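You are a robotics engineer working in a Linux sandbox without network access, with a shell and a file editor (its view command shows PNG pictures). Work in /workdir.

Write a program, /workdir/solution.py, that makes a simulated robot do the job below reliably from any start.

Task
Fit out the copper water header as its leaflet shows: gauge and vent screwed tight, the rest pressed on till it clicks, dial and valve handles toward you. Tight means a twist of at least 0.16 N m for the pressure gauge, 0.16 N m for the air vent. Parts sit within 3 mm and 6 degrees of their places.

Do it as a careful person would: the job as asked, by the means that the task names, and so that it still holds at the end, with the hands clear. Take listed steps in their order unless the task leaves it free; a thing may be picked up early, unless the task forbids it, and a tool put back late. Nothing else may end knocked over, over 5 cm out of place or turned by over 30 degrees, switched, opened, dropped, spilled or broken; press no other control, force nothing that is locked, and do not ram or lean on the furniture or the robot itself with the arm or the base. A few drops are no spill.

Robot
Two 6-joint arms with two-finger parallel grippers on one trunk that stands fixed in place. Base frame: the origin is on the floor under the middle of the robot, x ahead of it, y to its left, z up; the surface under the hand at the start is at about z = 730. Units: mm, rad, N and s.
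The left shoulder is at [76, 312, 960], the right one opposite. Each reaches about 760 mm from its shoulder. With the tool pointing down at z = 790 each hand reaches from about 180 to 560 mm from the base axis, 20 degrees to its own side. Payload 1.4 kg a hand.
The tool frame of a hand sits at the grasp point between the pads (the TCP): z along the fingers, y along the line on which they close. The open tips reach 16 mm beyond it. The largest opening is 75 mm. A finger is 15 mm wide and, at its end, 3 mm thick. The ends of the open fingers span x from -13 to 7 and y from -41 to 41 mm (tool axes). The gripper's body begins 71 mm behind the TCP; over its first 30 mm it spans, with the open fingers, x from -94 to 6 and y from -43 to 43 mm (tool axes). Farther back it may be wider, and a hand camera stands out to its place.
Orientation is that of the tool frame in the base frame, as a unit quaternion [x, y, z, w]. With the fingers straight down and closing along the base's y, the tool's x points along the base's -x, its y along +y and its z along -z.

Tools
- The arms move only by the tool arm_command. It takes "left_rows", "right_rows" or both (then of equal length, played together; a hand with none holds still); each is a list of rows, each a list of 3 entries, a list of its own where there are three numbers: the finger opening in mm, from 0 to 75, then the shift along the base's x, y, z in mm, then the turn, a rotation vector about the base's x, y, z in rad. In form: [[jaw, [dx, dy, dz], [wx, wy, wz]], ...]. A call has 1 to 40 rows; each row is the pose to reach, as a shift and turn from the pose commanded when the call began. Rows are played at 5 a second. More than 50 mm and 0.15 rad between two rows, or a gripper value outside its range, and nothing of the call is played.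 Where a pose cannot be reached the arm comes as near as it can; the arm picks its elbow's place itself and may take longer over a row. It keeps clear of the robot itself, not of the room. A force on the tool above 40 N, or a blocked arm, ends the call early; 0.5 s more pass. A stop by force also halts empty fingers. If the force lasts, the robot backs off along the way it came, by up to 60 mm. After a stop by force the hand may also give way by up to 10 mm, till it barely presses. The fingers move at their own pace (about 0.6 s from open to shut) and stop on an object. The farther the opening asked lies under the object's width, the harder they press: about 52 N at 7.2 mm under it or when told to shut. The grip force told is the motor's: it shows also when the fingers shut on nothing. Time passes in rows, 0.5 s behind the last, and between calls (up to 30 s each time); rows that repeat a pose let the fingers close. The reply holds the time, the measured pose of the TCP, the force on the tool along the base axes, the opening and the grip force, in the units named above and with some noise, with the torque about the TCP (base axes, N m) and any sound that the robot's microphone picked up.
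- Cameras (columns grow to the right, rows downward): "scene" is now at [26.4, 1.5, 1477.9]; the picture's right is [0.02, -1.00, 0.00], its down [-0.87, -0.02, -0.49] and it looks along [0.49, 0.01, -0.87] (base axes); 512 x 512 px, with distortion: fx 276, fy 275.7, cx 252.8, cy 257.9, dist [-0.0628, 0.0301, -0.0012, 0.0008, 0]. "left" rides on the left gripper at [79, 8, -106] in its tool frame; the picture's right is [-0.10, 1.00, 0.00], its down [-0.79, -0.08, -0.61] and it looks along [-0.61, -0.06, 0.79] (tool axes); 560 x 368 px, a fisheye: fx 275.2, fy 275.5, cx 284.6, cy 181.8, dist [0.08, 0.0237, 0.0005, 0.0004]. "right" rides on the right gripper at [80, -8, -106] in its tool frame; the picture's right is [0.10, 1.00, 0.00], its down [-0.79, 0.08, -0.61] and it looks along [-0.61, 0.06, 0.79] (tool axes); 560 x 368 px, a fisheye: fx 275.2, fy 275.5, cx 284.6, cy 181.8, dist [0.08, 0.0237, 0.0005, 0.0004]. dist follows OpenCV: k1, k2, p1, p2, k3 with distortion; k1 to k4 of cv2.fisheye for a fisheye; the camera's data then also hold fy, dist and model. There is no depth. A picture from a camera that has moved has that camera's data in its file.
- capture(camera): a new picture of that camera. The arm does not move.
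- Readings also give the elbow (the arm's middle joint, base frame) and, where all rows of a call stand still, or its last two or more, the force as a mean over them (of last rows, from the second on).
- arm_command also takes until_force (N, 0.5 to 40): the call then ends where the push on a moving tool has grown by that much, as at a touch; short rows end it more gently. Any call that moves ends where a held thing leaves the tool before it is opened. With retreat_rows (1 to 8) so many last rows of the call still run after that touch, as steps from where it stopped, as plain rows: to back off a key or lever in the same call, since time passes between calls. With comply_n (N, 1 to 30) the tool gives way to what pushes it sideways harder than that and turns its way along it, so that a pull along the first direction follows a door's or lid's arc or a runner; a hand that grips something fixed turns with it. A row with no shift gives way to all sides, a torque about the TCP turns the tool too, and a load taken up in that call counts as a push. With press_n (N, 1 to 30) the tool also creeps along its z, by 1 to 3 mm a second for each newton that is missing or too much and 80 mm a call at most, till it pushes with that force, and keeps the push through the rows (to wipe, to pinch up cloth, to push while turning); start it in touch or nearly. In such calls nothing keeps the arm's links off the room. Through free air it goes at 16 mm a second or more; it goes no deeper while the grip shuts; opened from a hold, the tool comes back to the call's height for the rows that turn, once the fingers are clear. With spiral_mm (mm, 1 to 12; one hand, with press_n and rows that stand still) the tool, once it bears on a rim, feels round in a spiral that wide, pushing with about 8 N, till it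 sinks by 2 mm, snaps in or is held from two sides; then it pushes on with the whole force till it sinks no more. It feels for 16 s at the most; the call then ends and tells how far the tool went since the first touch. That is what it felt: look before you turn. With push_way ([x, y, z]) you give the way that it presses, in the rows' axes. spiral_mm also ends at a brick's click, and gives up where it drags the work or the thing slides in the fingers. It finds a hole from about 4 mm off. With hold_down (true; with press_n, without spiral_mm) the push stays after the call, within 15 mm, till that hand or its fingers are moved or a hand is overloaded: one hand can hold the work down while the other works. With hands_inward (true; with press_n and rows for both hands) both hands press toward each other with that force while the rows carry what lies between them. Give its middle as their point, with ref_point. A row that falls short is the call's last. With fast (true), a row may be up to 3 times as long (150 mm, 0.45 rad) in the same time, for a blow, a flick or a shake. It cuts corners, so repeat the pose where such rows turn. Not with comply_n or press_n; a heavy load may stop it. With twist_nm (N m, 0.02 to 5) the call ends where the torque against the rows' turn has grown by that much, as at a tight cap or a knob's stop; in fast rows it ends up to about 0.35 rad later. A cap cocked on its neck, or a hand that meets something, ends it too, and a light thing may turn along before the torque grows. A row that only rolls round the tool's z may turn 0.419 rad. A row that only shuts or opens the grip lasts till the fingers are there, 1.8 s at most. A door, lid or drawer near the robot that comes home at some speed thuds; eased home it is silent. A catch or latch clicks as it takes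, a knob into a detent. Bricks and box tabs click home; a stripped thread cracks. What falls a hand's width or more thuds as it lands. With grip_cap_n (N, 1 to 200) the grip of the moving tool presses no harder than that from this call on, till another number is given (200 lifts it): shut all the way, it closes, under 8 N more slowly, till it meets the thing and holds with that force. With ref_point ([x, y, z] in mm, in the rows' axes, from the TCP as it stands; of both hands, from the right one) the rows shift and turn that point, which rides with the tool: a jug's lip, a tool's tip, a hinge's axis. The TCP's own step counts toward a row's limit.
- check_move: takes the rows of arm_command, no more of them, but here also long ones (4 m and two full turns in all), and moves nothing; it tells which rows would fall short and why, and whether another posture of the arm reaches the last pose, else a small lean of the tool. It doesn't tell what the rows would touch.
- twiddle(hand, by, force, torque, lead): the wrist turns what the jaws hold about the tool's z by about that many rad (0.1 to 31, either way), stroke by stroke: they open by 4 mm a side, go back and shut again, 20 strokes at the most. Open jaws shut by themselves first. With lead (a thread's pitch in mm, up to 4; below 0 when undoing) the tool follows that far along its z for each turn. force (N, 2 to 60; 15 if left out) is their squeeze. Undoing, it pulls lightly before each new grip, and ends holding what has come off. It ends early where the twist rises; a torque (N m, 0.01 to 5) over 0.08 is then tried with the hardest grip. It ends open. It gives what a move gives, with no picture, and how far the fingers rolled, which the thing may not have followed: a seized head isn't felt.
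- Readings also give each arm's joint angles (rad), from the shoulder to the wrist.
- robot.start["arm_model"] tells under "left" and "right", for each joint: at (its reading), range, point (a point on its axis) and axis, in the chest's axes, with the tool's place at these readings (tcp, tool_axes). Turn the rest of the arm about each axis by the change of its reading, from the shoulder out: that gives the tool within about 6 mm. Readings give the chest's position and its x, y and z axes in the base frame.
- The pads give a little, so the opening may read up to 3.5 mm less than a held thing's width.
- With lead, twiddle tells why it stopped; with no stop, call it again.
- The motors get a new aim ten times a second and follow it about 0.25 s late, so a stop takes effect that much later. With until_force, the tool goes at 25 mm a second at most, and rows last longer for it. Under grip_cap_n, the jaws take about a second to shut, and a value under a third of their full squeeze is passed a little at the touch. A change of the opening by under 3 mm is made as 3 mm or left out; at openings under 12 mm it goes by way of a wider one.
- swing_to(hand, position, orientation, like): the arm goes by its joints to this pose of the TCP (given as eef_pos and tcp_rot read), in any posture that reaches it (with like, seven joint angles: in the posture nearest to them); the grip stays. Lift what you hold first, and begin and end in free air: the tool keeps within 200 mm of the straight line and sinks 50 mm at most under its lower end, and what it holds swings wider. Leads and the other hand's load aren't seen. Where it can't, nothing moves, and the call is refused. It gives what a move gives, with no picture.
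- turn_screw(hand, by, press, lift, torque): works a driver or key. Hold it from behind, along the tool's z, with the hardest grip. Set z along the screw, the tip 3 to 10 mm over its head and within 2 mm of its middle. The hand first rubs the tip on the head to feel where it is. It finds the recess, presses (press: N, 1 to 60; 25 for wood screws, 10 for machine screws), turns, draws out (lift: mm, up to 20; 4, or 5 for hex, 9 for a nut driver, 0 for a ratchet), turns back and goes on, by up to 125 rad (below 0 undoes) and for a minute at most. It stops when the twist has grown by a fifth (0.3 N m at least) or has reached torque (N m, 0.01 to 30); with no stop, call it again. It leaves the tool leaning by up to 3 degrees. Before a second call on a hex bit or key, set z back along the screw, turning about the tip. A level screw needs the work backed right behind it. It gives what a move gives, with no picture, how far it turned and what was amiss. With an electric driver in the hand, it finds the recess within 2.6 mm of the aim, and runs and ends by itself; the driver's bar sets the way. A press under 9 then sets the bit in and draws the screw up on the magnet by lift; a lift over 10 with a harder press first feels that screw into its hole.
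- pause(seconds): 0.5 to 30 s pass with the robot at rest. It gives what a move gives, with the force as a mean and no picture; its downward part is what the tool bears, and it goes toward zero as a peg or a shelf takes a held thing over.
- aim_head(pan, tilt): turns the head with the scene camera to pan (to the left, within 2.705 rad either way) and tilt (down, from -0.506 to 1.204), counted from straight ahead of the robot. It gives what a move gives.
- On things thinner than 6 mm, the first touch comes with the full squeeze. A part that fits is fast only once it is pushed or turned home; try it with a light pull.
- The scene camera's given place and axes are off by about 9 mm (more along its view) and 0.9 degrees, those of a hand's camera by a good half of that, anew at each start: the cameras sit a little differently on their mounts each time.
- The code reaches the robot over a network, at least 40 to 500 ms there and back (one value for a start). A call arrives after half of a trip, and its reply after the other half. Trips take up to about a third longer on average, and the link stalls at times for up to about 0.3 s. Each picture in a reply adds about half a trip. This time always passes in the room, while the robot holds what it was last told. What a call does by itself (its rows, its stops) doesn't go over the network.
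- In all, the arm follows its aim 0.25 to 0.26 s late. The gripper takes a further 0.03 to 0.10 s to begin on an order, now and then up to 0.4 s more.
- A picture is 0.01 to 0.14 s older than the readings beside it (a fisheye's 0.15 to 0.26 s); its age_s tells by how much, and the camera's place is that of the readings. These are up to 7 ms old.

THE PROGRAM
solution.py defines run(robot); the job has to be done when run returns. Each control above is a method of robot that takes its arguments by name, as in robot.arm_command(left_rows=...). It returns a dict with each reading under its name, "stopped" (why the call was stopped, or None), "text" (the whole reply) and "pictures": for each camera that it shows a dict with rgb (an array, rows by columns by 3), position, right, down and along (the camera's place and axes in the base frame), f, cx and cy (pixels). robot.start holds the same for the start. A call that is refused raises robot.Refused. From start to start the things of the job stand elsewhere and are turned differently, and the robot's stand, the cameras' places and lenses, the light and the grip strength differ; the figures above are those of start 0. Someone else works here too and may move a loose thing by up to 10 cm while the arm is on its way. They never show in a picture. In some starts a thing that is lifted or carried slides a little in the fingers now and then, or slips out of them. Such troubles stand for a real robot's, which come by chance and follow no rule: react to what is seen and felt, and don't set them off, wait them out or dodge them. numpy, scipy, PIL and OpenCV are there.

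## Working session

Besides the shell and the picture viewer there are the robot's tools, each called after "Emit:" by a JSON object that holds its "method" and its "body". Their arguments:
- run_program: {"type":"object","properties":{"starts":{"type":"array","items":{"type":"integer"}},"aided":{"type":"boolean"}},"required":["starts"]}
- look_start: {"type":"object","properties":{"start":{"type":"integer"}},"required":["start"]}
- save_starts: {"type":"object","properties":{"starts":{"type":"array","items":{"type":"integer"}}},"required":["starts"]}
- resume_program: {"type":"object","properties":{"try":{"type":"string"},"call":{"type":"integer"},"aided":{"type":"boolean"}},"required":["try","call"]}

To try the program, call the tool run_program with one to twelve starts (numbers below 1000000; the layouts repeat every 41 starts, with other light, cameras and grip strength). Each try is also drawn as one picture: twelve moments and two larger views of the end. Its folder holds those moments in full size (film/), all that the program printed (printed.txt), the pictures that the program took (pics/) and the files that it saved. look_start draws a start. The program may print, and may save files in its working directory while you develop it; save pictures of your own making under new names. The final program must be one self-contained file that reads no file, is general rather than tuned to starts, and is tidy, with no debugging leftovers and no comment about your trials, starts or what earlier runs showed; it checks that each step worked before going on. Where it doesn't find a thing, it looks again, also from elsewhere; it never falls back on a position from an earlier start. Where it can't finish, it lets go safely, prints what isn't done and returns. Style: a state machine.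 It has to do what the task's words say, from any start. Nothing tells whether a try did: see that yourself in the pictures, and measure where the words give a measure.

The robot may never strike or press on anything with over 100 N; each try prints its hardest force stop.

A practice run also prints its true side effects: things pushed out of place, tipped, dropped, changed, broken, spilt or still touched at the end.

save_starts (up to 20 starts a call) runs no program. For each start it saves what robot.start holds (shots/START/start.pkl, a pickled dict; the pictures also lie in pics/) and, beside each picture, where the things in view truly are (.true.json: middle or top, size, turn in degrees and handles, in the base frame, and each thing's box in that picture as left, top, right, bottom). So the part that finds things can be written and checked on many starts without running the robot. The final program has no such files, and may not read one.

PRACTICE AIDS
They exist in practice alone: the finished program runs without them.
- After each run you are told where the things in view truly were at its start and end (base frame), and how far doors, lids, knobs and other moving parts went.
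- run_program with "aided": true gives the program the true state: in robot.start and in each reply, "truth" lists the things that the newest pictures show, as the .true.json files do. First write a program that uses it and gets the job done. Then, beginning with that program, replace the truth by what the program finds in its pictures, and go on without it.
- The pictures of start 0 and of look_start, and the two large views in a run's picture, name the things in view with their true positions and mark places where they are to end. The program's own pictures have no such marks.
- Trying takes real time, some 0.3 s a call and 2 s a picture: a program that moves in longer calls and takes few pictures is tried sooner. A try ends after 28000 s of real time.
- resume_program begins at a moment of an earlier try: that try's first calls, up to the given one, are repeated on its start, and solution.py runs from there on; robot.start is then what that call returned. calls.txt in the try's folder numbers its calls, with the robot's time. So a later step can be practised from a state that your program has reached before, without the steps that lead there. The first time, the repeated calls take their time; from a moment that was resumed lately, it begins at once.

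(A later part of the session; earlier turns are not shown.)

```bash
cd /workdir && cat rec.py lib.py lv.py; cat dev.py | head -80; ls t runs
```

```text
# ======== dev only ========
import pickle, os, time, sys, traceback
np.set_printoptions(precision=2, suppress=True, linewidth=170)
def snapshot(W):
    return dict(parts=[{k:v for k,v in p.__dict__.items() if k not in ('shape','kind','base')} for p in W.parts],
                hands={s:dict(arm=(h.arm.error.copy(),h.arm.spread.copy()),fingers=(h.fingers.pose,h.fingers.spread),part=h.part and W.parts.index(h.part),
                              rest={k:v for k,v in h.__dict__.items() if k not in('robot','arm','fingers','part')}) for s,h in W.hands.items()},
                header=W.header and W.header.pose, leaflet=W.leaflet and W.leaflet.pose)
def restore(W,S):
    for p,d in zip(W.parts,S['parts']): p.__dict__.update(d)
    for s,h in W.hands.items():
        d=S['hands'][s];h.arm.error,h.arm.spread=(a.copy() for a in d['arm']);h.fingers.pose,h.fingers.spread=d['fingers'];h.part=None if d['part'] is None else W.parts[d['part']];h.__dict__.update(d['rest'])
    W.fixed=W.fixed[:1]
    if S['header'] is not None:
        W.header,W.leaflet=Thing(HEADER,S['header'],FIRM),Thing(LEAFLET,S['leaflet']);W.fixed+=[W.header,Thing(TIMBER,S['header']),W.leaflet]
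def job_state(J):
    def enc(v):
        if isinstance(v,Part): return ('PART',J.world.parts.index(v))
        if isinstance(v,Hand): return ('HAND',v.side)
        if isinstance(v,list): return [enc(a) for a in v]
        if type(v).__name__=='State': return ('STATE',v.name)
        return v
    return {k:enc(v) for k,v in J.__dict__.items() if k not in('world','views')}
def job_restore(J,d):
    def dec(v):
        if isinstance(v,tuple) and v and isinstance(v[0],str) and v[0] in('PART','HAND','STATE'): return J.world.parts[v[1]] if v[0]=='PART' else J.world.hands[v[1]] if v[0]=='HAND' else State[v[1]]
        if isinstance(v,list): return [dec(a) for a in v]
        return v
    J.__dict__.update({k:dec(v) for k,v in d.items()})
def read_log(path):
    out=[]
    with open(path,'rb') as f:
        while True:
            try: out.append(pickle.load(f))
            except Exception: return out
class Rec:
    def __init__(s,robot):
        s.r=robot;s.start=robot.start;s.Refused=robot.Refused;s.n=0;s.f=open('rec.pkl','wb');s.W=None;s.last=robot.start;s.t0=time.time();s.truth={};s.pics=0
    def put(s,**k): pickle.dump(dict(n=s.n,**k),s.f);s.f.flush()
    def __getattr__(s,name):
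        def call(**k):
            before=snapshot(s.W) if name=='capture' and s.W else None
            r=getattr(s.r,name)(**k);s.n+=1;d=dict(r);d.pop('arm_model',None)
            if name=='capture':
                s.pics+=1;d['pictures']={c:dict(p,rgb=cv2.imencode('.png',p['rgb'])[1]) for c,p in r['pictures'].items()}
                s.truth=r.get('truth')
            else: s.last=r
            s.put(call=name,args=k,reply=d,before=before);return r
        return call
def mark(J,label):
    R=J.world.robot;R.put(mark=label,world=snapshot(J.world),job=job_state(J));print('[%d] %s t=%.0f real=%.0f cpu=%.0f pics=%d'%(R.n,label,R.last.get('time_s',0),time.time()-R.t0,time.process_time(),R.pics),flush=True)
_look=Workplace.look
def _look_logged(W,hand,*a,**k):
    v=_look(W,hand,*a,**k)
    if isinstance(W.robot,Rec): W.robot.put(view=v.pose,side=hand.side,world=snapshot(W))
    return v
Workplace.look=_look_logged
def begin(robot,resume=None):
    """resume = (run, call) picks up the last mark made at that call"""
    R=Rec(robot)
    if resume:
        L=read_log('/workdir/runs/%s/rec.pkl'%resume[0]);m=[e for e in L if 'mark' in e and e['n']==resume[1]][-1]
        first=L[0]['start'];R.start=first;J=Job(R);restore(J.world,m['world']);job_restore(J,m['job']);R.n=m['n']
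    else: J=Job(R)
    R.put(start={k:v for k,v in R.start.items() if k!='arm_model'});R.W=J.world
    return J
def deg(d): return np.concatenate([d[:3],d[3:]/DEG])
"""dev helpers"""
from dev import *
from PIL import Image
MOUNT0={h:pose([79.5,8*s,-106],Rotation.from_matrix(np.array([[-0.096*s,-0.787,-0.609],[0.9953,-0.076*s,-0.059*s],[0,-0.612,0.791]])).as_matrix()) for h,s in SIGN.items()}
MS=pickle.load(open('/workdir/fing.pkl','rb'))[1]
LF=pickle.load(open('/workdir/leaf.pkl','rb'))
def leaf(st,H): x0,a=LF[st%41];return H@pose([x0-6,0,0])@spin(EZ,a*DEG)@pose([97,0,0])
def hsv_shares(rgb):
    f=cv2.GaussianBlur(rgb,(0,0),0.7).astype(np.float32)/255
    hsv=cv2.cvtColor(f,cv2.COLOR_RGB2HSV);h,s,v=hsv[...,0],hsv[...,1],hsv[...,2]
    wood=(h>20)&(h<55)&(s>.15)&(s<.65)&(v>.35)
    m=np.median(f[wood],0) if wood.sum()>3000 else np.array([.7,.6,.42])
    g=np.array([.70,.60,.42])/m; f=np.clip(f*(g/g.mean()*g.mean()**.5).astype(np.float32),0,1)
    hsv=cv2.cvtColor(f,cv2.COLOR_RGB2HSV);h,s,v=hsv[...,0],hsv[...,1],hsv[...,2]
    S=np.zeros(rgb.shape[:2]+(MATERIALS,),np.float32)
    cu=(h>12)&(h<32)&(s>.52)&(v>.15); S[...,COPPER]=S[...,ORANGE]=cu
    S[...,BRASS]=(h>=35)&(h<55)&(s>.74)&(v>.25)
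    S[...,RED]=((h<=12)|(h>340))&(s>.5)&(v>.15); S[...,BLUE]=(h>195)&(h<245)&(s>.45)&(v>.2)
    dark=(v<.3)&(s<.45)|(v<.12); S[...,BLACK]=dark*.7; S[...,BORE]=(v<.3)*.7;S[...,ROBOT]=dark*.3
    S[...,WHITE]=S[...,PAPER]=S[...,DIAL]=(s<.2)&(v>.45)
    S[...,WOOD]=wood
    return cv2.GaussianBlur(S,(0,0),0.6)
class Cam(View):
    def __init__(s,p,T,spread=None,pivot=(0,0,0)): s.lens=Lens(p);s.pose=T;s.spread=spread;s.pivot=pivot;s.riders=[]
class RawView(Cam):
    def __init__(s,p,*a): super().__init__(p,*a); s.rgb=p['rgb'].astype(np.float32); s.mask=None; s.last=np.zeros(0),np.zeros(0)
    def edges(self,pixels,normals,labels,reach):
        if not len(pixels): return np.zeros(0),np.zeros(0)
        st=np.arange(-reach-2,reach+2.01,.25); line=pixels[:,None]+normals[:,None]*st[:,None]; tang=normals[:,::-1]*[1,-1]
        c=sum(cv2.remap(self.rgb,*(line+tang[:,None]*k).astype(np.float32).transpose(2,0,1).copy(),cv2.INTER_CUBIC,borderMode=cv2.BORDER_REPLICATE) for k in(-.7,0,.7))/3
        n=len(st); d=c[:,n//2+6:n//2+11].mean(1)-c[:,n//2-10:n//2-5].mean(1)
        pr=(c*unit(d)[:,None]).sum(-1); g=(pr[:,6:]-pr[:,:-6])[:,5:-5]; s2=st[8:-8]
        b=np.clip(np.argmax(g*np.exp(-.5*(s2/(1.5*reach))**2),1),1,len(s2)-2); r=np.arange(len(b))
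        a0,a1,a2=g[r,b-1],g[r,b],g[r,b+1]; den=a0-2*a1+a2
        off=s2[b]+.25*np.clip(.5*(a0-a2)/np.where(den<-1e-6,den,-1e9),-1,1)
        thick=(labels[:,1]==labels[:,2])&(labels[:,3]==labels[:,4])
        w=np.clip((a1-8)/25,0,1)*(b>1)*(b<len(s2)-2)*thick
        if self.mask is not None: q=pixels.astype(int); w=w*(self.mask[q[:,1],q[:,0]]==0)
        self.last=off,w
        return off,w
COL=dict(red=RED,blue=BLUE,white=WHITE,orange=ORANGE)
@lru_cache(None)
def shape_of(n):
    w=n.split()
    return valve_shape(COL[w[0]]) if w[1]=='valve' else pipe_shape(COL[w[0]]) if w[1]=='pipe' else dict(cap=cap_shape,vent=vent_shape,gauge=gauge_shape)[w[1]]()
def is_part(t): return t['name'].split()[-1] in('valve','pipe','cap','vent','gauge')
def part_poses(t):
    """the poses that fit a truth entry (yaw = heading of its local x)"""
    k=t['name'].split()[-1]; c=np.array(t['centre']); sz=np.array(t['size'])
    mid=[0,-5,32] if k=='valve' else [0,0,sz[2]/2]
    Fix=spin(EZ,-np.pi/2)   # my x (handle, dial) = its -y
    out=[]
    if t['tilt']==0: Rs=[spin(EZ,t['yaw']*DEG)]
    else:
        Rs=[]; zr=t['foot_top_z'][1]-t['foot_top_z'][0]
        ro=np.arange(0,360,1.)*DEG; R=spin(EY,t['tilt']*DEG)@spin(EZ,ro)
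        ext=np.abs(R[:,2,:3])@sz; e=np.abs(ext-zr)
        for i in range(360):
            if e[i]<1.6 and e[i]<=e[i-1] and e[i]<e[(i+1)%360]: Rs.append(spin(EZ,t['yaw']*DEG-heading(R[i,:3,0]))@R[i])
    return [pose(c)@R@pose(-np.array(mid))@Fix for R in Rs]
def montage(ims,cols,name='a',rot=True):
    ims=[i[::-1,::-1] if rot and i.shape[0]!=i.shape[1] else i for i in ims]
    w=max(i.shape[1] for i in ims);h=max(i.shape[0] for i in ims);M=np.zeros((h*((len(ims)+cols-1)//cols),w*cols,3),np.uint8)
    for k,i in enumerate(ims): M[k//cols*h:k//cols*h+i.shape[0],k%cols*w:k%cols*w+i.shape[1]]=i
    Image.fromarray(M).save(f'/workdir/v/{name}.png')
def overlay(rgb,view,scene,s=2,things=None,col=(0,255,0)):
    im=cv2.resize(rgb,None,fx=s,fy=s,interpolation=cv2.INTER_CUBIC)
    px=view.contour(scene,things or scene)[2]
    q=np.rint((px+.5)*s-.5).astype(int); im[q[:,1],q[:,0]]=col; im[q[:,1],q[:,0]+1]=col
    return im
PAL=np.array([[90,90,90],[190,160,110],[200,220,200],[120,0,160],[200,90,30],[230,200,0],[10,10,10],[255,0,0],[0,60,255],[255,255,255],[0,130,0]],np.float32)
def paint(S): return np.clip(S[...,:11].astype(np.float32)@PAL/255,0,255).astype(np.uint8)
exec(open('/workdir/rec.py').read())
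class Fake:
    Refused=RuntimeError
    def __init__(s,start): s.start=start
    def capture(s,camera): return {'pictures':{camera:s.p}}
    def aim_head(s,**k): pass
def rundir(run): return sorted(glob.glob(f'/workdir/runs/{run}*'))[0] if not os.path.isdir(f'/workdir/runs/{run}') else f'/workdir/runs/{run}'
import glob
def reclog(run): return read_log(rundir(run)+'/rec.pkl')
def pic_of(e):
    p=dict(next(iter(e['reply']['pictures'].values())));p['rgb']=cv2.imdecode(p['rgb'],1);return p
def looks(L):
    """list of dict(n,p,side,before,after,view)"""
    out=[]
    for e in L:
        if e.get('call')=='capture': out.append(dict(n=e['n'],e=e,side=e['args']['camera'],before=e['before'],after=None,view=None))
        elif 'view' in e and out: out[-1].update(after=e['world'],view=e['view'])
    return out
def world_of(L,S):
    W=Workplace(Fake(L[0]['start']));restore(W,S);return W
def cam_of(W,k,p=None):
    p=p or pic_of(k['e'])
    if k['side']=='scene': return Cam(p,stated_pose(p))
    h=W.hands[k['side']];v=Cam(p,k['view']);v.riders=[Thing(finger_shape(round(h.width,1)),h.fingers.pose)]
    return v
"""lv.py RUN cols scale n... [f] [p] [c=l,t,r,b]: looks (by call number) with overlay; f = use final parts; p = painted; r = raw"""
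from lib import *
L=reclog(sys.argv[1]);K=looks(L);cols,sc=int(sys.argv[2]),float(sys.argv[3]);A=sys.argv[4:];ns=[int(a) for a in A if a.isdigit()]
for a in A:
    if '-' in a and a[0].isdigit(): lo,hi=map(int,a.split('-'));ns+=list(range(lo,hi+1))
crop=[list(map(int,a[2:].split(','))) for a in A if a.startswith('c=')]
last=[e['world'] for e in L if 'world' in e][-1];ims=[]
for k in K:
    if k["view"] is None and k["side"]!="scene" or ns and k["n"] not in ns or (k['side']=='scene' and not ns): continue
    W=world_of(L,k['after'] or k['before']);p=pic_of(k['e'])
    if 'f' in A:
        for q,d in zip(W.parts,last['parts']): q.__dict__.update(d)
    v=cam_of(W,k,p);scene=W.scene();h=W.hands.get(k['side'])
    if h and h.part: scene=scene+[Thing(h.part.shape,v.pose@h.fingers.pose@inv(h.grasp))]
    rgb=paint(material_shares(p['rgb'])) if 'p' in A else p['rgb']
    im=cv2.resize(rgb,None,fx=sc,fy=sc,interpolation=cv2.INTER_CUBIC)
    if 'r' not in A and len(scene)>1:
        px=v.contour(scene,scene[1:])[2];q=np.rint((px+.5)*sc-.5).astype(int);im[q[:,1],q[:,0]]=(0,255,0)
    if h: im=np.ascontiguousarray(im[::-1,::-1])
    if crop: l,t,r,b=(int(c*sc) for c in crop[0]);im=np.ascontiguousarray(im[t:b,l:r])
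    cv2.putText(im,'%d %s'%(k['n'],k['side'][0]),(5,20),0,.7,(255,0,255),2);ims.append(im)
montage(ims,cols,'a',False)
"""dev loader: executes the src files into this namespace"""
import glob as _g, pickle, time, sys, os, json
for _f in sorted(_g.glob(''+os.environ.get('SRC','/workdir/src')+'/*.py')): exec(compile(open(_f).read(),_f,'exec'))
np.set_printoptions(precision=2,suppress=True,linewidth=170)
def qof(r,h): return np.delete(np.array(r[h+'_joint angles']),2)
def Tof(r,h): return pose(r[h+'_eef_pos'],Rotation.from_quat(r[h+'_tcp_rot']).as_matrix())
def load(run):
    return pickle.load(open(_g.glob(f'/workdir/runs/{run}*')[0]+'/log.pkl','rb'))
def start_truth(s):
    T={}
    for c in ['scene','left','right']:
        for t in json.load(open(f'/workdir/shots/{s%41}/pics/000_{c}.true.json'))['things']: T[(t['name'],tuple(t['centre']))]=t
    return list(T.values())
def header_from_truth(tr):
    d={t['name']:np.array(t['centre']) for t in tr}
    u=unit(d['orange pipe']-d['blue pipe']); T=pose([*d['blue pipe'][:2],730])@spin(EZ,heading(u))
    return T@pose([95,-285,0])
runs:
002_start1
005_start0
006_start0
007_start0
007_start1
007_start21
008_start30
009_start30
010_start30
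011_start3
012_start3
013_start3
014_start10
014_start14
014_start18
014_start23
014_start26
014_start31
014_start32
014_start38
014_start4
014_start8
015_start18
015_start21
015_start26
015_start3
015_start30
015_start4
016_start30
017_start30
018_start30
019_start30
020_start30
021_start30
022_start30
023_start30
024_start30
025_start30
026_start30
027_start30
028_start30
029_start30
030_start30
031_start30
032_start30
033_start30

t:
cv.py
d.py
k.py
off.py
x1.py
x2.py
x3.py
x4.py
xl.py
```

```bash
cd /workdir && cat t/xl.py; cat t/x4.py; cat t/x1.py; cat t/off.py; cat feas.py; cat t/k.py; ls old old/src_a
```

```text
def tru(J,name):
    return [(t['centre'],t['yaw'],t['tilt'],t['foot_top_z']) for t in (J.world.robot.truth or {}).get('things',[]) if name in t['name']] if isinstance(J.world.robot.truth,dict) else [(t['centre'],t['yaw'],t['tilt'],t['foot_top_z']) for t in (J.world.robot.truth or []) if name in t['name']]
def rel(J,hand,part):
    return deg(difference(hand.tool@inv(hand.grasp),J.world.header.pose@part.place,apply(J.world.header.pose,part.place[:3,3])))
def fetch(J,part,leanmax=80,twins=None,sides=tuple(SIGN)):
    W=J.world;k=part.kind;allg=np.arange(len(k.grasps));place=W.header.pose@part.place;arms={s:W.hands[s].arm for s in sides}
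    while True:
        room=W.room(part)
        P={s:hold_costs(a,room,k,part.pose[None],allg,45 if k.name=='pipe' else 30) for s,a in arms.items()};F={s:hold_costs(a,room,k,place[None],allg,45,twins) for s,a in arms.items()}
        rests=np.array([pose(s)@spin(EZ,a)@r for s in J.spots(room) for r in k.rests for a in (circle(16)[:1] if len(k.twins)>1 and r[2,2]>.9 else circle(16))])
        cost,side,g,rest=plan_move(arms,room,k,{s:P[s][0][0] for s in arms},{s:F[s][0][0]+np.where((k.leans<leanmax*DEG)&(k.sights>25*DEG),.5*k.leans**2,np.inf) for s in arms},rests)
        print('plan',part.name,cost,side,g,k.leans[g]/DEG,k.widths[g],k.plain[g],rest is not None and (rest[:3,3],rest[:3,2]))
        hand=W.take(side);grasp=inv(part.pose)@P[side][1][0,g]
        J.take_hold(hand,part,grasp,k.widths[g])
        hand.glide(raised(hand.tool,35),12);W.look(hand);print('held',deg(difference(hand.grasp,grasp,hand.grasp[:3,3])),hand.sure,tru(J,part.name))
        goal=(F[side][1][0,g] if rest is None else hold_costs(hand.arm,room,k,rest[None],[g])[1][0,0])@inv(grasp)
        hand.travel(W.room(),hand.arm.solve(raised(goal,40 if rest is None else 25)@hand.grasp)[0]);W.look(hand)
        if rest is None: return hand,goal
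        hand.glide(goal@hand.grasp,8);hand.settle(goal@hand.grasp);print(' down',hand.force)
        v=J.let_go(hand,k.widths[g]);print(' put',support(v,W.scene(),part),deg(difference(part.pose,goal,part.centre)),tru(J,part.name))
def from_above(J,part,side,height,pad,roll=0.,width=31.8,az=None,tilt=0.):
    W=J.world;hand=W.take(side);p=apply(part.pose,[0,0,height]);az=heading(p-shoulder(side)) if az is None else az
    T=pose(p)@tool_axes(az,tilt,roll)@pose([-pad[0],0,-pad[1]]);J.take_hold(hand,part,inv(part.pose)@T,width);return hand
def about(hand,centre,angle,drop=0.,n=None):
    n=n or 1+int(abs(angle)/.14);k=np.arange(1,n+1)/n
    return nudge(np.outer(k,[0,0,-drop]),np.outer(k,[0,0,angle]),centre)@hand.tool
exec(open('/workdir/t/xl.py').read())
def run(robot):
    J=begin(robot,RESUME);W=J.world;part=W.parts[0];hand=[h for h in W.hands.values() if h.part][0];G=pose([-2,.7,0])@J.goal
    def T(): W.robot.capture(camera=hand.side);t=tru(J,'vent')[0];return t[0][0]-410,t[0][1]+260,t[3][0]-730,t[2]
    for method in ('own','built','own2'):
      for k in range(6):
        off=2.6*np.array([np.cos(k*1.05),np.sin(k*1.05)])
        top=pose([*off,0])@raised(G,13)@hand.grasp;hand.glide(top,6);hand.settle(top);t0=T()
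        A=hand.aim;base=raised(A,-9.5)
        if method=='built':
            hand.play(np.array([raised(A,-3),raised(A,-4),raised(A,-4)]))
            hand.play(np.array([hand.aim]*3),press_n=8,spiral_mm=5,push_way=[0,0,-1]);txt=[l for l in W.robot.last['text'].split('\n') if 'spiral' in l or 'stopped' in l or 'felt' in l]
            t1=T();print(method,t0,t1,hand.force,txt);hand.aim=hand.reading
        else:
            n=72;s=np.sqrt(np.arange(1,n+1)/n);a=s*5*2*np.pi;r=s*5.5;z=0*a
            if method=='own2': z=1.5*np.cos(np.arange(n)*np.pi/2)+.5
            hand.play(np.array([raised(A,-3),raised(A,-6),base]+list(pose(np.stack([r*np.cos(a),r*np.sin(a),z],1))@base)+[base]*2))
            print(method,t0,T(),hand.force,rel(J,hand,part)[:3])
        hand.glide(raised(hand.tool,12),3)
def run(robot):
    J=begin(robot,RESUME);J.orient();mark(J,'oriented');J.survey();mark(J,'surveyed')
    print([(p.name,round(float(p.quality),2)) for p in J.world.parts])
"""offline test of the perception on collect runs"""
from lib import *
class Fake:
    def __init__(s,st): s.start=pickle.load(open(f'/workdir/shots/{st}/start.pkl','rb'))
    def capture(s,camera): return {'pictures':{camera:s.p}}
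    def aim_head(s,**k): pass
def main(run):
    st=int(run.split('start')[1]);L=load(run);F=pickle.load(open(f'runs/{run}/fit.pkl','rb'));R=Fake(st);W=Workplace(R);H=F['H'];t0=time.time()
    for p in L['pics']:
        if p['cam']=='scene':
            R.p=p;v=W.head_view(0);h=W.spot_header(v)
            if h: break
    W.anchor(h,v);D=H@inv(h.pose)
    print(run,'header err',difference(h.pose,H,H[:3,3])*[1,1,1,57,57,57],'leaf',difference(D@W.leaflet.pose,F['leaf'],F['leaf'][:3,3])*[1,1,1,57,57,57],'%.1fs'%(time.time()-t0))
    V=[v];errs=[]
    for p,C in zip(L['pics'],F['cams']):
        if p['cam']=='scene': continue
        hand=W.hands[p['cam']];R.p=p;hand.read(p['state']);t0=time.time();pre=hand.tool;v=W.look(hand);M=MS[hand.side,st];Tt=C@inv(M)
        def e(T): d=difference(D@T,Tt,Tt[:3,3]);return '%5.1f %4.1f'%(np.linalg.norm(d[:3]),np.linalg.norm(d[3:])/DEG)
        d=difference(hand.fingers.pose,inv(M),inv(M)[:3,3])
        if VERB: print(hand.side[0],'pre',e(pre),'seen',e(v.pose@inv(hand.mount)),'post',e(hand.tool),'mount',d*[1,1,1,57,57,57],'sup %.2f %d'%support(v,W.scene(),W.header),'z %.0f'%(v.eye[2]-730),'%.1fs'%(time.time()-t0))
        if v.eye[2]>730+230 and len(V)<13: V.append(v)
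        errs.append(np.linalg.norm((D@hand.tool-Tt)[:3,3]))
    print(' tool err',np.percentile(errs,[50,90,100]),len(V))
    for part in sorted(W.parts,key=lambda p:['valve','gauge','vent','cap','pipe'].index(p.kind.name)):
        t0=time.time();ok=W.find(part,V);msg=''
        if ok:
            T=D@part.pose;c=[(np.linalg.norm(apply(T,part.kind.middle)-apply(P,part.kind.middle)),angle_between(T[:3,2],P[:3,2])/DEG,angle_between(T[:3,0],P[:3,0])/DEG*(len(part.kind.twins)==1)) for n,P in zip(F['names'],F['poses']) if n in part.name]
            msg='%.1f mm %.1f %.1f deg'%min(c)
        print('  %-15s q %.2f %s %.1fs'%(part.name,part.quality,msg,time.time()-t0),flush=True)
VERB=int(sys.argv[1])
for r in sys.argv[2:]: main(r)
from boot import *
PL=dict(gauge=190,red=125,blue=75,white=-25,orange=-75,vent=-190)
def spots(H,room,n=5):
    x,y=grid(np.arange(-200,-70,20),np.arange(-240,241,20));P=apply(H,np.stack([x,y,0*x+15],1))
    free=room.gaps(P,45.);d=np.stack([np.abs(np.linalg.norm((P-shoulder(s))[:,:2],axis=1)-400) for s in SIGN],1)
    c=np.where(free>0,d.min(1)+.4*d.max(1)-4*free,np.inf);out=[]
    while len(out)<n and np.isfinite(c.min()):
        p=P[c.argmin()];out.append(p-15*EZ);c[np.linalg.norm(P-p,axis=1)<75]=np.inf
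    return np.array(out)
def true_pose(t,flip):
    k=t['name'].split()[-1];P=part_poses(t)
    if t['tilt']==0: return P[0]
    c=np.array(t['centre']);kd=kind_of(k)
    if k=='valve':
        T=min(P,key=lambda T:abs(T[2,0]+.38));return T@pose([0,0,64])@spin(EX,np.pi) if flip else T
    T=P[-1]
    if t['tilt']==90:
        T=pose([*c[:2],730])@spin(EZ,heading(T[:3,2])+np.pi*flip)@kd.rests[0]
    return T
arms={s:Arm(s) for s in SIGN}
if __name__=='__main__':
 for st in eval(sys.argv[1]):
  tr=start_truth(st);H=header_from_truth(tr);fixed=[(HEADER,H),(TIMBER,H),(OTHER_KIT,H),(LEAFLET,H@pose([265,0,0]))]
  parts=[[t['name'],kind_of(t['name'].split()[-1]),true_pose(t,int(sys.argv[2]))] for t in tr if is_part(t)]
  order=['air vent','pressure gauge','stop cap','stop cap']+[c+' valve' for c in('orange','white','blue','red')]+[c+' pipe' for c in('orange','white','blue','red')];done=[];caps=[25,-125];out=[];t0=time.time()
  for n in order:
    p=[p for p in parts if p[0]==n and not any(p is d for d in done)][0];k=p[1];done.append(p)
    y=caps.pop() if k.name=='cap' else PL[n.split()[0 if k.name in('valve','pipe') else 1]]
    goal=H@pose([0,y,dict(cap=60,valve=60,pipe=103,vent=62,gauge=62)[k.name]])@spin(EZ,np.pi)
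    room=Room(fixed+[(a[1].shape,a[2]) for a in parts if a is not p]);allg=np.arange(len(k.grasps))
    fin={s:hold_costs(arms[s],room,k,goal[None],allg,45,spin(EZ,circle(16)) if k.name=='gauge' else None)[0][0]+np.where(np.abs(k.leans)<(85 if k.name=='pipe' else 55)*DEG,np.abs(k.leans)**2,np.inf) for s in arms}
    S=spots(H,room);rests=np.array([pose(s)@spin(EZ,a)@r for s in S for r in k.rests for a in (circle(16)[:1] if len(k.twins)>1 and r[2,2]>.9 else circle(16))])
    msg=n[0]+n.split()[-1][0]+':'
    for it in range(4):
        picks={s:hold_costs(arms[s],room,k,p[2][None],allg,45 if k.name=='pipe' else 30)[0][0] for s in arms}
        pl=plan_move(arms,room,k,picks,fin,rests)
        if pl is None: msg+='FAIL(%d,%d,%d)'%(sum(np.isfinite(a).sum() for a in picks.values()),sum(np.isfinite(a).sum() for a in fin.values()),len(S));break
        msg+=pl[1][0]+'%d'%(k.leans[pl[2]]/DEG)+('' if pl[3] is None else 'U' if pl[3][2,2]>.9 else '_')+('!' if it==0 and pl[0]>8 else '')
        if pl[3] is None: break
        p[2]=pl[3]
    out.append(msg);p[2]=goal
  print(st,' '.join(out),'%.0fs'%(time.time()-t0),flush=True)
from lib import *
X=[]
for run in ('017','018','019','021','023','027','028','029','031','032'):
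    try: L=reclog(run)
    except Exception as e: continue
    aim={}
    for e in L:
        if e.get('call')=='arm_command':
            r=e['reply'];s='left' if 'left_rows' in e['args'] else 'right';ax=forward(s,np.delete(r[s+'_joint angles'],2))[:3,:3];T=pose(r[s+'_eef_pos'],ax)
            if r['stopped'] or 'press_n' in e['args']: aim[s]=None if 'press_n' in e['args'] else T;continue
            if aim.get(s) is None: continue
            row=e['args'][s+'_rows'][-1];aim[s]=nudge(row[1],row[2],aim[s][:3,3])@aim[s]
            q=inverse(s,T)[0];qa=inverse(s,aim[s])[0];J=np.stack([difference(forward(s,q+1e-5*d),T,T[:3,3])/1e-5 for d in np.eye(6)],1)
            w=np.r_[np.array(r.get(s+'_mean force',r[s+'_force']))/1000,r[s+'_moment']];X.append(np.r_[qa-q,-J.T@w])
        elif 'mark' in e:
            for s,h in e['world']['hands'].items(): aim[s]=h['rest']['aim']
X=np.array(X);print(len(X))
for j in range(6):
    d,t=X[:,j],X[:,6+j];k=np.abs(d)<.15;A=np.stack([d[k],np.ones(k.sum())],1);c=np.linalg.lstsq(A,t[k],rcond=None)[0];print(j,'K',c,'res',(t[k]-A@c).std(),'sd tau',t[k].std(),'max',np.abs(t[k]).max(),'lag pct deg',np.percentile(d[k],[10,50,90])/DEG)
print(np.round(np.hstack([X[:,:6]/DEG,X[:,6:]])[np.argsort(-np.abs(X[:,7]))[:22]],2))
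old:
dev1
src1
src2
src_a

old/src_a:
a_geom.py
b_shapes.py
c_things.py
d_camera.py
e_classifier.py
f_fitting.py
g_kinematics.py
h_grasps.py
i_hands.py
j_workplace.py
k_job.py
z_weights.py
```

```bash
cd /workdir && diff old/src_a/i_hands.py src/i_hands.py | head -120; cat old/src_a/h_grasps.py | sed -n 95,220p
```

```text
18,19c18,19
<         self.sounds, self.part, self.grasp = [], None, None
<         self.q = None
---
>         self.q = self.part = self.grasp = None
>         self.clicked = False
32c32
<         self.sounds += [str(reply["heard"])] if reply.get("heard") else []
---
>         self.clicked |= any(sound in str(reply.get("heard")) for sound in ("snap", "click"))
57,58c57,61
<             if reply["stopped"] or any("out of reach" in key for key in reply):
<                 self.aim = self.reading
---
>             stopped = reply["stopped"] or any("out of reach" in key for key in reply)
>             self.aim, readings = self.reading if stopped else readings[count - 1], readings[count:]
>             if self.part and self.jaw == 0 and self.width < 6:
>                 raise Trouble("the %s slipped out of the fingers" % self.part.name)
>             if stopped:
60d62
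<             self.aim, readings = readings[count - 1], readings[count:]
63,64c65,73
<     def follow(self, poses, rest=1, **options):
<         """Runs through true poses and stays at the last for some rows; the aim keeps its lead over the friction."""
---
>     def push(self, move, centre=None):
>         """Moves the aim by a [shift, turn], wherever the tool has got to."""
>         centre = self.aim[:3, 3] if centre is None else centre + self.reading[:3, 3] - self.tool[:3, 3]
>         return self.play(np.array([nudge(move[:3], move[3:], centre) @ self.aim] * 2))
> 
>     def relax(self):
>         self.play(np.array([*line(self.aim, self.reading, 8, 0.05), self.reading]))
> 
>     def readings_for(self, poses):
68c77,81
<         readings = forward(self.side, np.vstack([q] + [q[-1]] * rest))
---
>         return forward(self.side, q)
> 
>     def glide(self, goal, step=12.0):
>         """Goes straight to a pose, so many mm a row; the aim keeps its lead over the friction."""
>         readings = self.readings_for(np.array([*line(self.tool, goal, step, step / 200), goal]))
72,76c85,86
<         return self.play(readings, **options)
< 
<     def glide(self, goal, step=20.0, rest=1, **options):
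<         """Goes straight to a pose, so many mm a row."""
<         return self.follow(line(self.tool, goal, step, step / 300), rest, **options)
---
>         if not self.play(readings):
>             raise Trouble("the %s hand was stopped" % self.side)
85c95
<             self.play(np.array([nudge(move[:3], move[3:], self.aim[:3, 3]) @ self.aim] * 2))
---
>             self.push(move)
87,88c97,107
<     def travel(self, room, q, jaw=None):
<         """Goes to a posture by a free way, and sets the opening on it."""
---
>     def sink(self, steps):
>         """Lowers the aim by these steps, and holds the tool on its plumb line meanwhile."""
>         start = self.tool
>         for step in steps:
>             drift = difference(start, self.tool, self.tool[:3, 3])
>             if not self.push(np.array([*np.clip(0.8 * drift[:2], -1.2, 1.2), -step, *(0.5 * drift[3:])])):
>                 raise Trouble("the %s hand was stopped" % self.side)
> 
>     def travel(self, room, goal, jaw=None):
>         """Goes to a posture, or a pose, by a free way, and sets the opening on it."""
>         q = goal if goal.ndim == 1 else inverse(self.side, self.readings_for(goal))[0]
101a121,129
>     def way_out(self, room, start, jaw):
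>         """The best straight way, up to 45 mm long, on which the open fingers leave a pose or come to it."""
>         back, steps = -start[:3, 2], np.array([7, 15, 28, 45])
>         ways = unit(np.array([back + EZ, back, EZ, back + start[:3, 0], EZ + start[:3, 0] / 2, EZ - start[:3, 0] / 2]))
>         q, ok = self.arm.solve(pose(ways[:, None] * steps[:, None]) @ start)
>         gaps = np.minimum.accumulate(np.where(ok > 0.01, room.clearance(self.arm, q, jaw), -99), 1)[:, 2:]
>         way, length = np.unravel_index(np.argmax(np.minimum(gaps, 3) + [0, 1.5]), gaps.shape)
>         return ways[way] * steps[2 + length], gaps[way, length]
> 
107c135
<         """A new picture at the pose that the readings give it; the fingers and their load are fitted first."""
---
>         """A new picture at the pose that the readings give it; open fingers tell how the camera sits."""
111,114c139
<         riders = [fingers]
<         if self.part:
<             riders.append(self.fit_load(view))
<         elif self.width > 55 and fingers.spread[0, 0] > 0.02:
---
>         if not self.part and self.width > 55 and fingers.spread[0, 0] > 0.02:
116,118c141,145
<             fingers.spread = refine([view], riders, riders, reaches)[0] + spread_of(0.1, 0.03 * DEG)
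<         view.pose, view.spread = self.tool @ self.mount, self.arm.doubt(self.q)
<         view.riders, view.pivot = riders, fingers.pose[:3, 3]
---
>             fingers.spread = refine([view], [fingers], [fingers], reaches)[0] + spread_of(0.1, 0.03 * DEG)
>         view.pose, view.spread, view.pivot = self.tool @ self.mount, self.arm.doubt(self.q), fingers.pose[:3, 3]
>         view.riders = [Thing(fingers.shape, fingers.pose)]
>         if self.part:
>             view.riders.append(Thing(self.part.shape, fingers.pose @ inv(self.grasp)))
120,132d146
< 
<     def fit_load(self, view):
<         """Finds how the held part sits in the fingers; it may have slid along the pads or swung between them."""
<         shape, fingers = self.part.shape, self.fingers
<         expected = fingers.pose @ inv(self.grasp)
<         load = Thing(shape, expected)
<         slide, lever = spread_of([.6, 0.3, .6], np.array([.7, .7, .7]) * DEG, fingers.pose), np.eye(6)
<         lever[:3, 3:] = np.cross(load.centre - fingers.pose[:3, 3], np.eye(3))
<         load.spread = lever @ slide @ lever.T
<         refine([view], [fingers, load], [load], (4, 3, 2, 2), [expected])
<         self.sure = support(view, [fingers, load], load)[0]
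<         self.grasp = inv(load.pose) @ fingers.pose
<         return load
    ok = np.minimum(ok, ok_high)
    good = (ok > 0.025) & (np.abs(q - high).max(-1) < 1)
    k, q, ok = k[good], q[good], ok[good]
    for some in np.array_split(np.arange(len(k)), len(k) // 1500 + 1) if len(k) else ():
        gap = room.clearance(arm, q[some], jaw_for(width, snug))
        costs[k[some]] = np.where(gap > 0.5, 4 / (np.abs(gap) + 0.5) + 0.05 / ok[some], np.inf)
    return costs + 4 * np.abs(T[:, 2, 1]) + 2 * snug


def hold_costs(arm, room, kind, poses, grasps, lift=30, twins=None, snug=False):
    """For the part at each pose and each of the given grasps: the cost, and the tool's pose."""
    twins = kind.twins if twins is None else twins
    T = (poses[:, None] @ twins)[:, :, None] @ kind.grasps[grasps]
    costs = np.full(T.shape[:3], np.inf)
    for width in set(kind.widths[grasps]):
        k = kind.widths[grasps] == width
        found = tool_costs(arm, room, T[:, :, k].reshape(-1, 4, 4), width, lift, snug)
        costs[:, :, k] = found.reshape(costs[:, :, k].shape)
    best = costs.argmin(1)
    return costs.min(1) + kind.flaws[grasps], np.take_along_axis(T, best[:, None, :, None, None], 1)[:, 0]


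def plan_move(arms, room, kind, picks, finals, rests):
    """The first of the carries that lead from one of the picks to one of the finals, or None.

    picks and finals hold each arm's cost of each grasp, rests the poses at which the part may be put down.
    The answer is the cost, the arm, the grasp, and the rest to go to (None for the part's place)."""
    table = {side: np.full((len(rests), len(kind.grasps)), np.nan) for side in arms}

    def costs(side, rows, columns):
        rows, columns = np.flatnonzero(rows), np.flatnonzero(columns)
        unknown = np.isnan(table[side][np.ix_(rows, columns)])
        rows, columns = rows[unknown.any(1)], columns[unknown.any(0)]
        for some in np.array_split(rows, len(rows) // 24 + 1) if len(rows) else ():
            table[side][np.ix_(some, columns)] = hold_costs(arms[side], room, kind, rests[some], columns)[0]
        return np.nan_to_num(table[side], nan=np.inf, posinf=np.inf)

    plans = [((picks[s] + finals[s]).min(), s, (picks[s] + finals[s]).argmin(), None) for s in arms]
    everywhere, ahead = np.ones(len(rests), bool), finals
    for depth in (1, 2):
        if not len(rests) or min(p[0] for p in plans) < 2 + 3 * depth:
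            break
        if depth == 2:
            ahead = {s: (costs(s, np.isfinite(left), kind.plain) + left[:, None]).min(0) for s in arms}
        left = 1.5 + np.min([(costs(s, everywhere, np.isfinite(ahead[s])) + ahead[s]).min(1) for s in arms], 0)
        for s in arms:
            total = costs(s, np.isfinite(left), np.isfinite(picks[s])) + picks[s] + left[:, None]
            rest, grasp = np.unravel_index(total.argmin(), total.shape)
            plans.append((total.min(), s, grasp, rests[rest]))
    best = min(plans, key=lambda p: p[0])
    return best if np.isfinite(best[0]) else None
```

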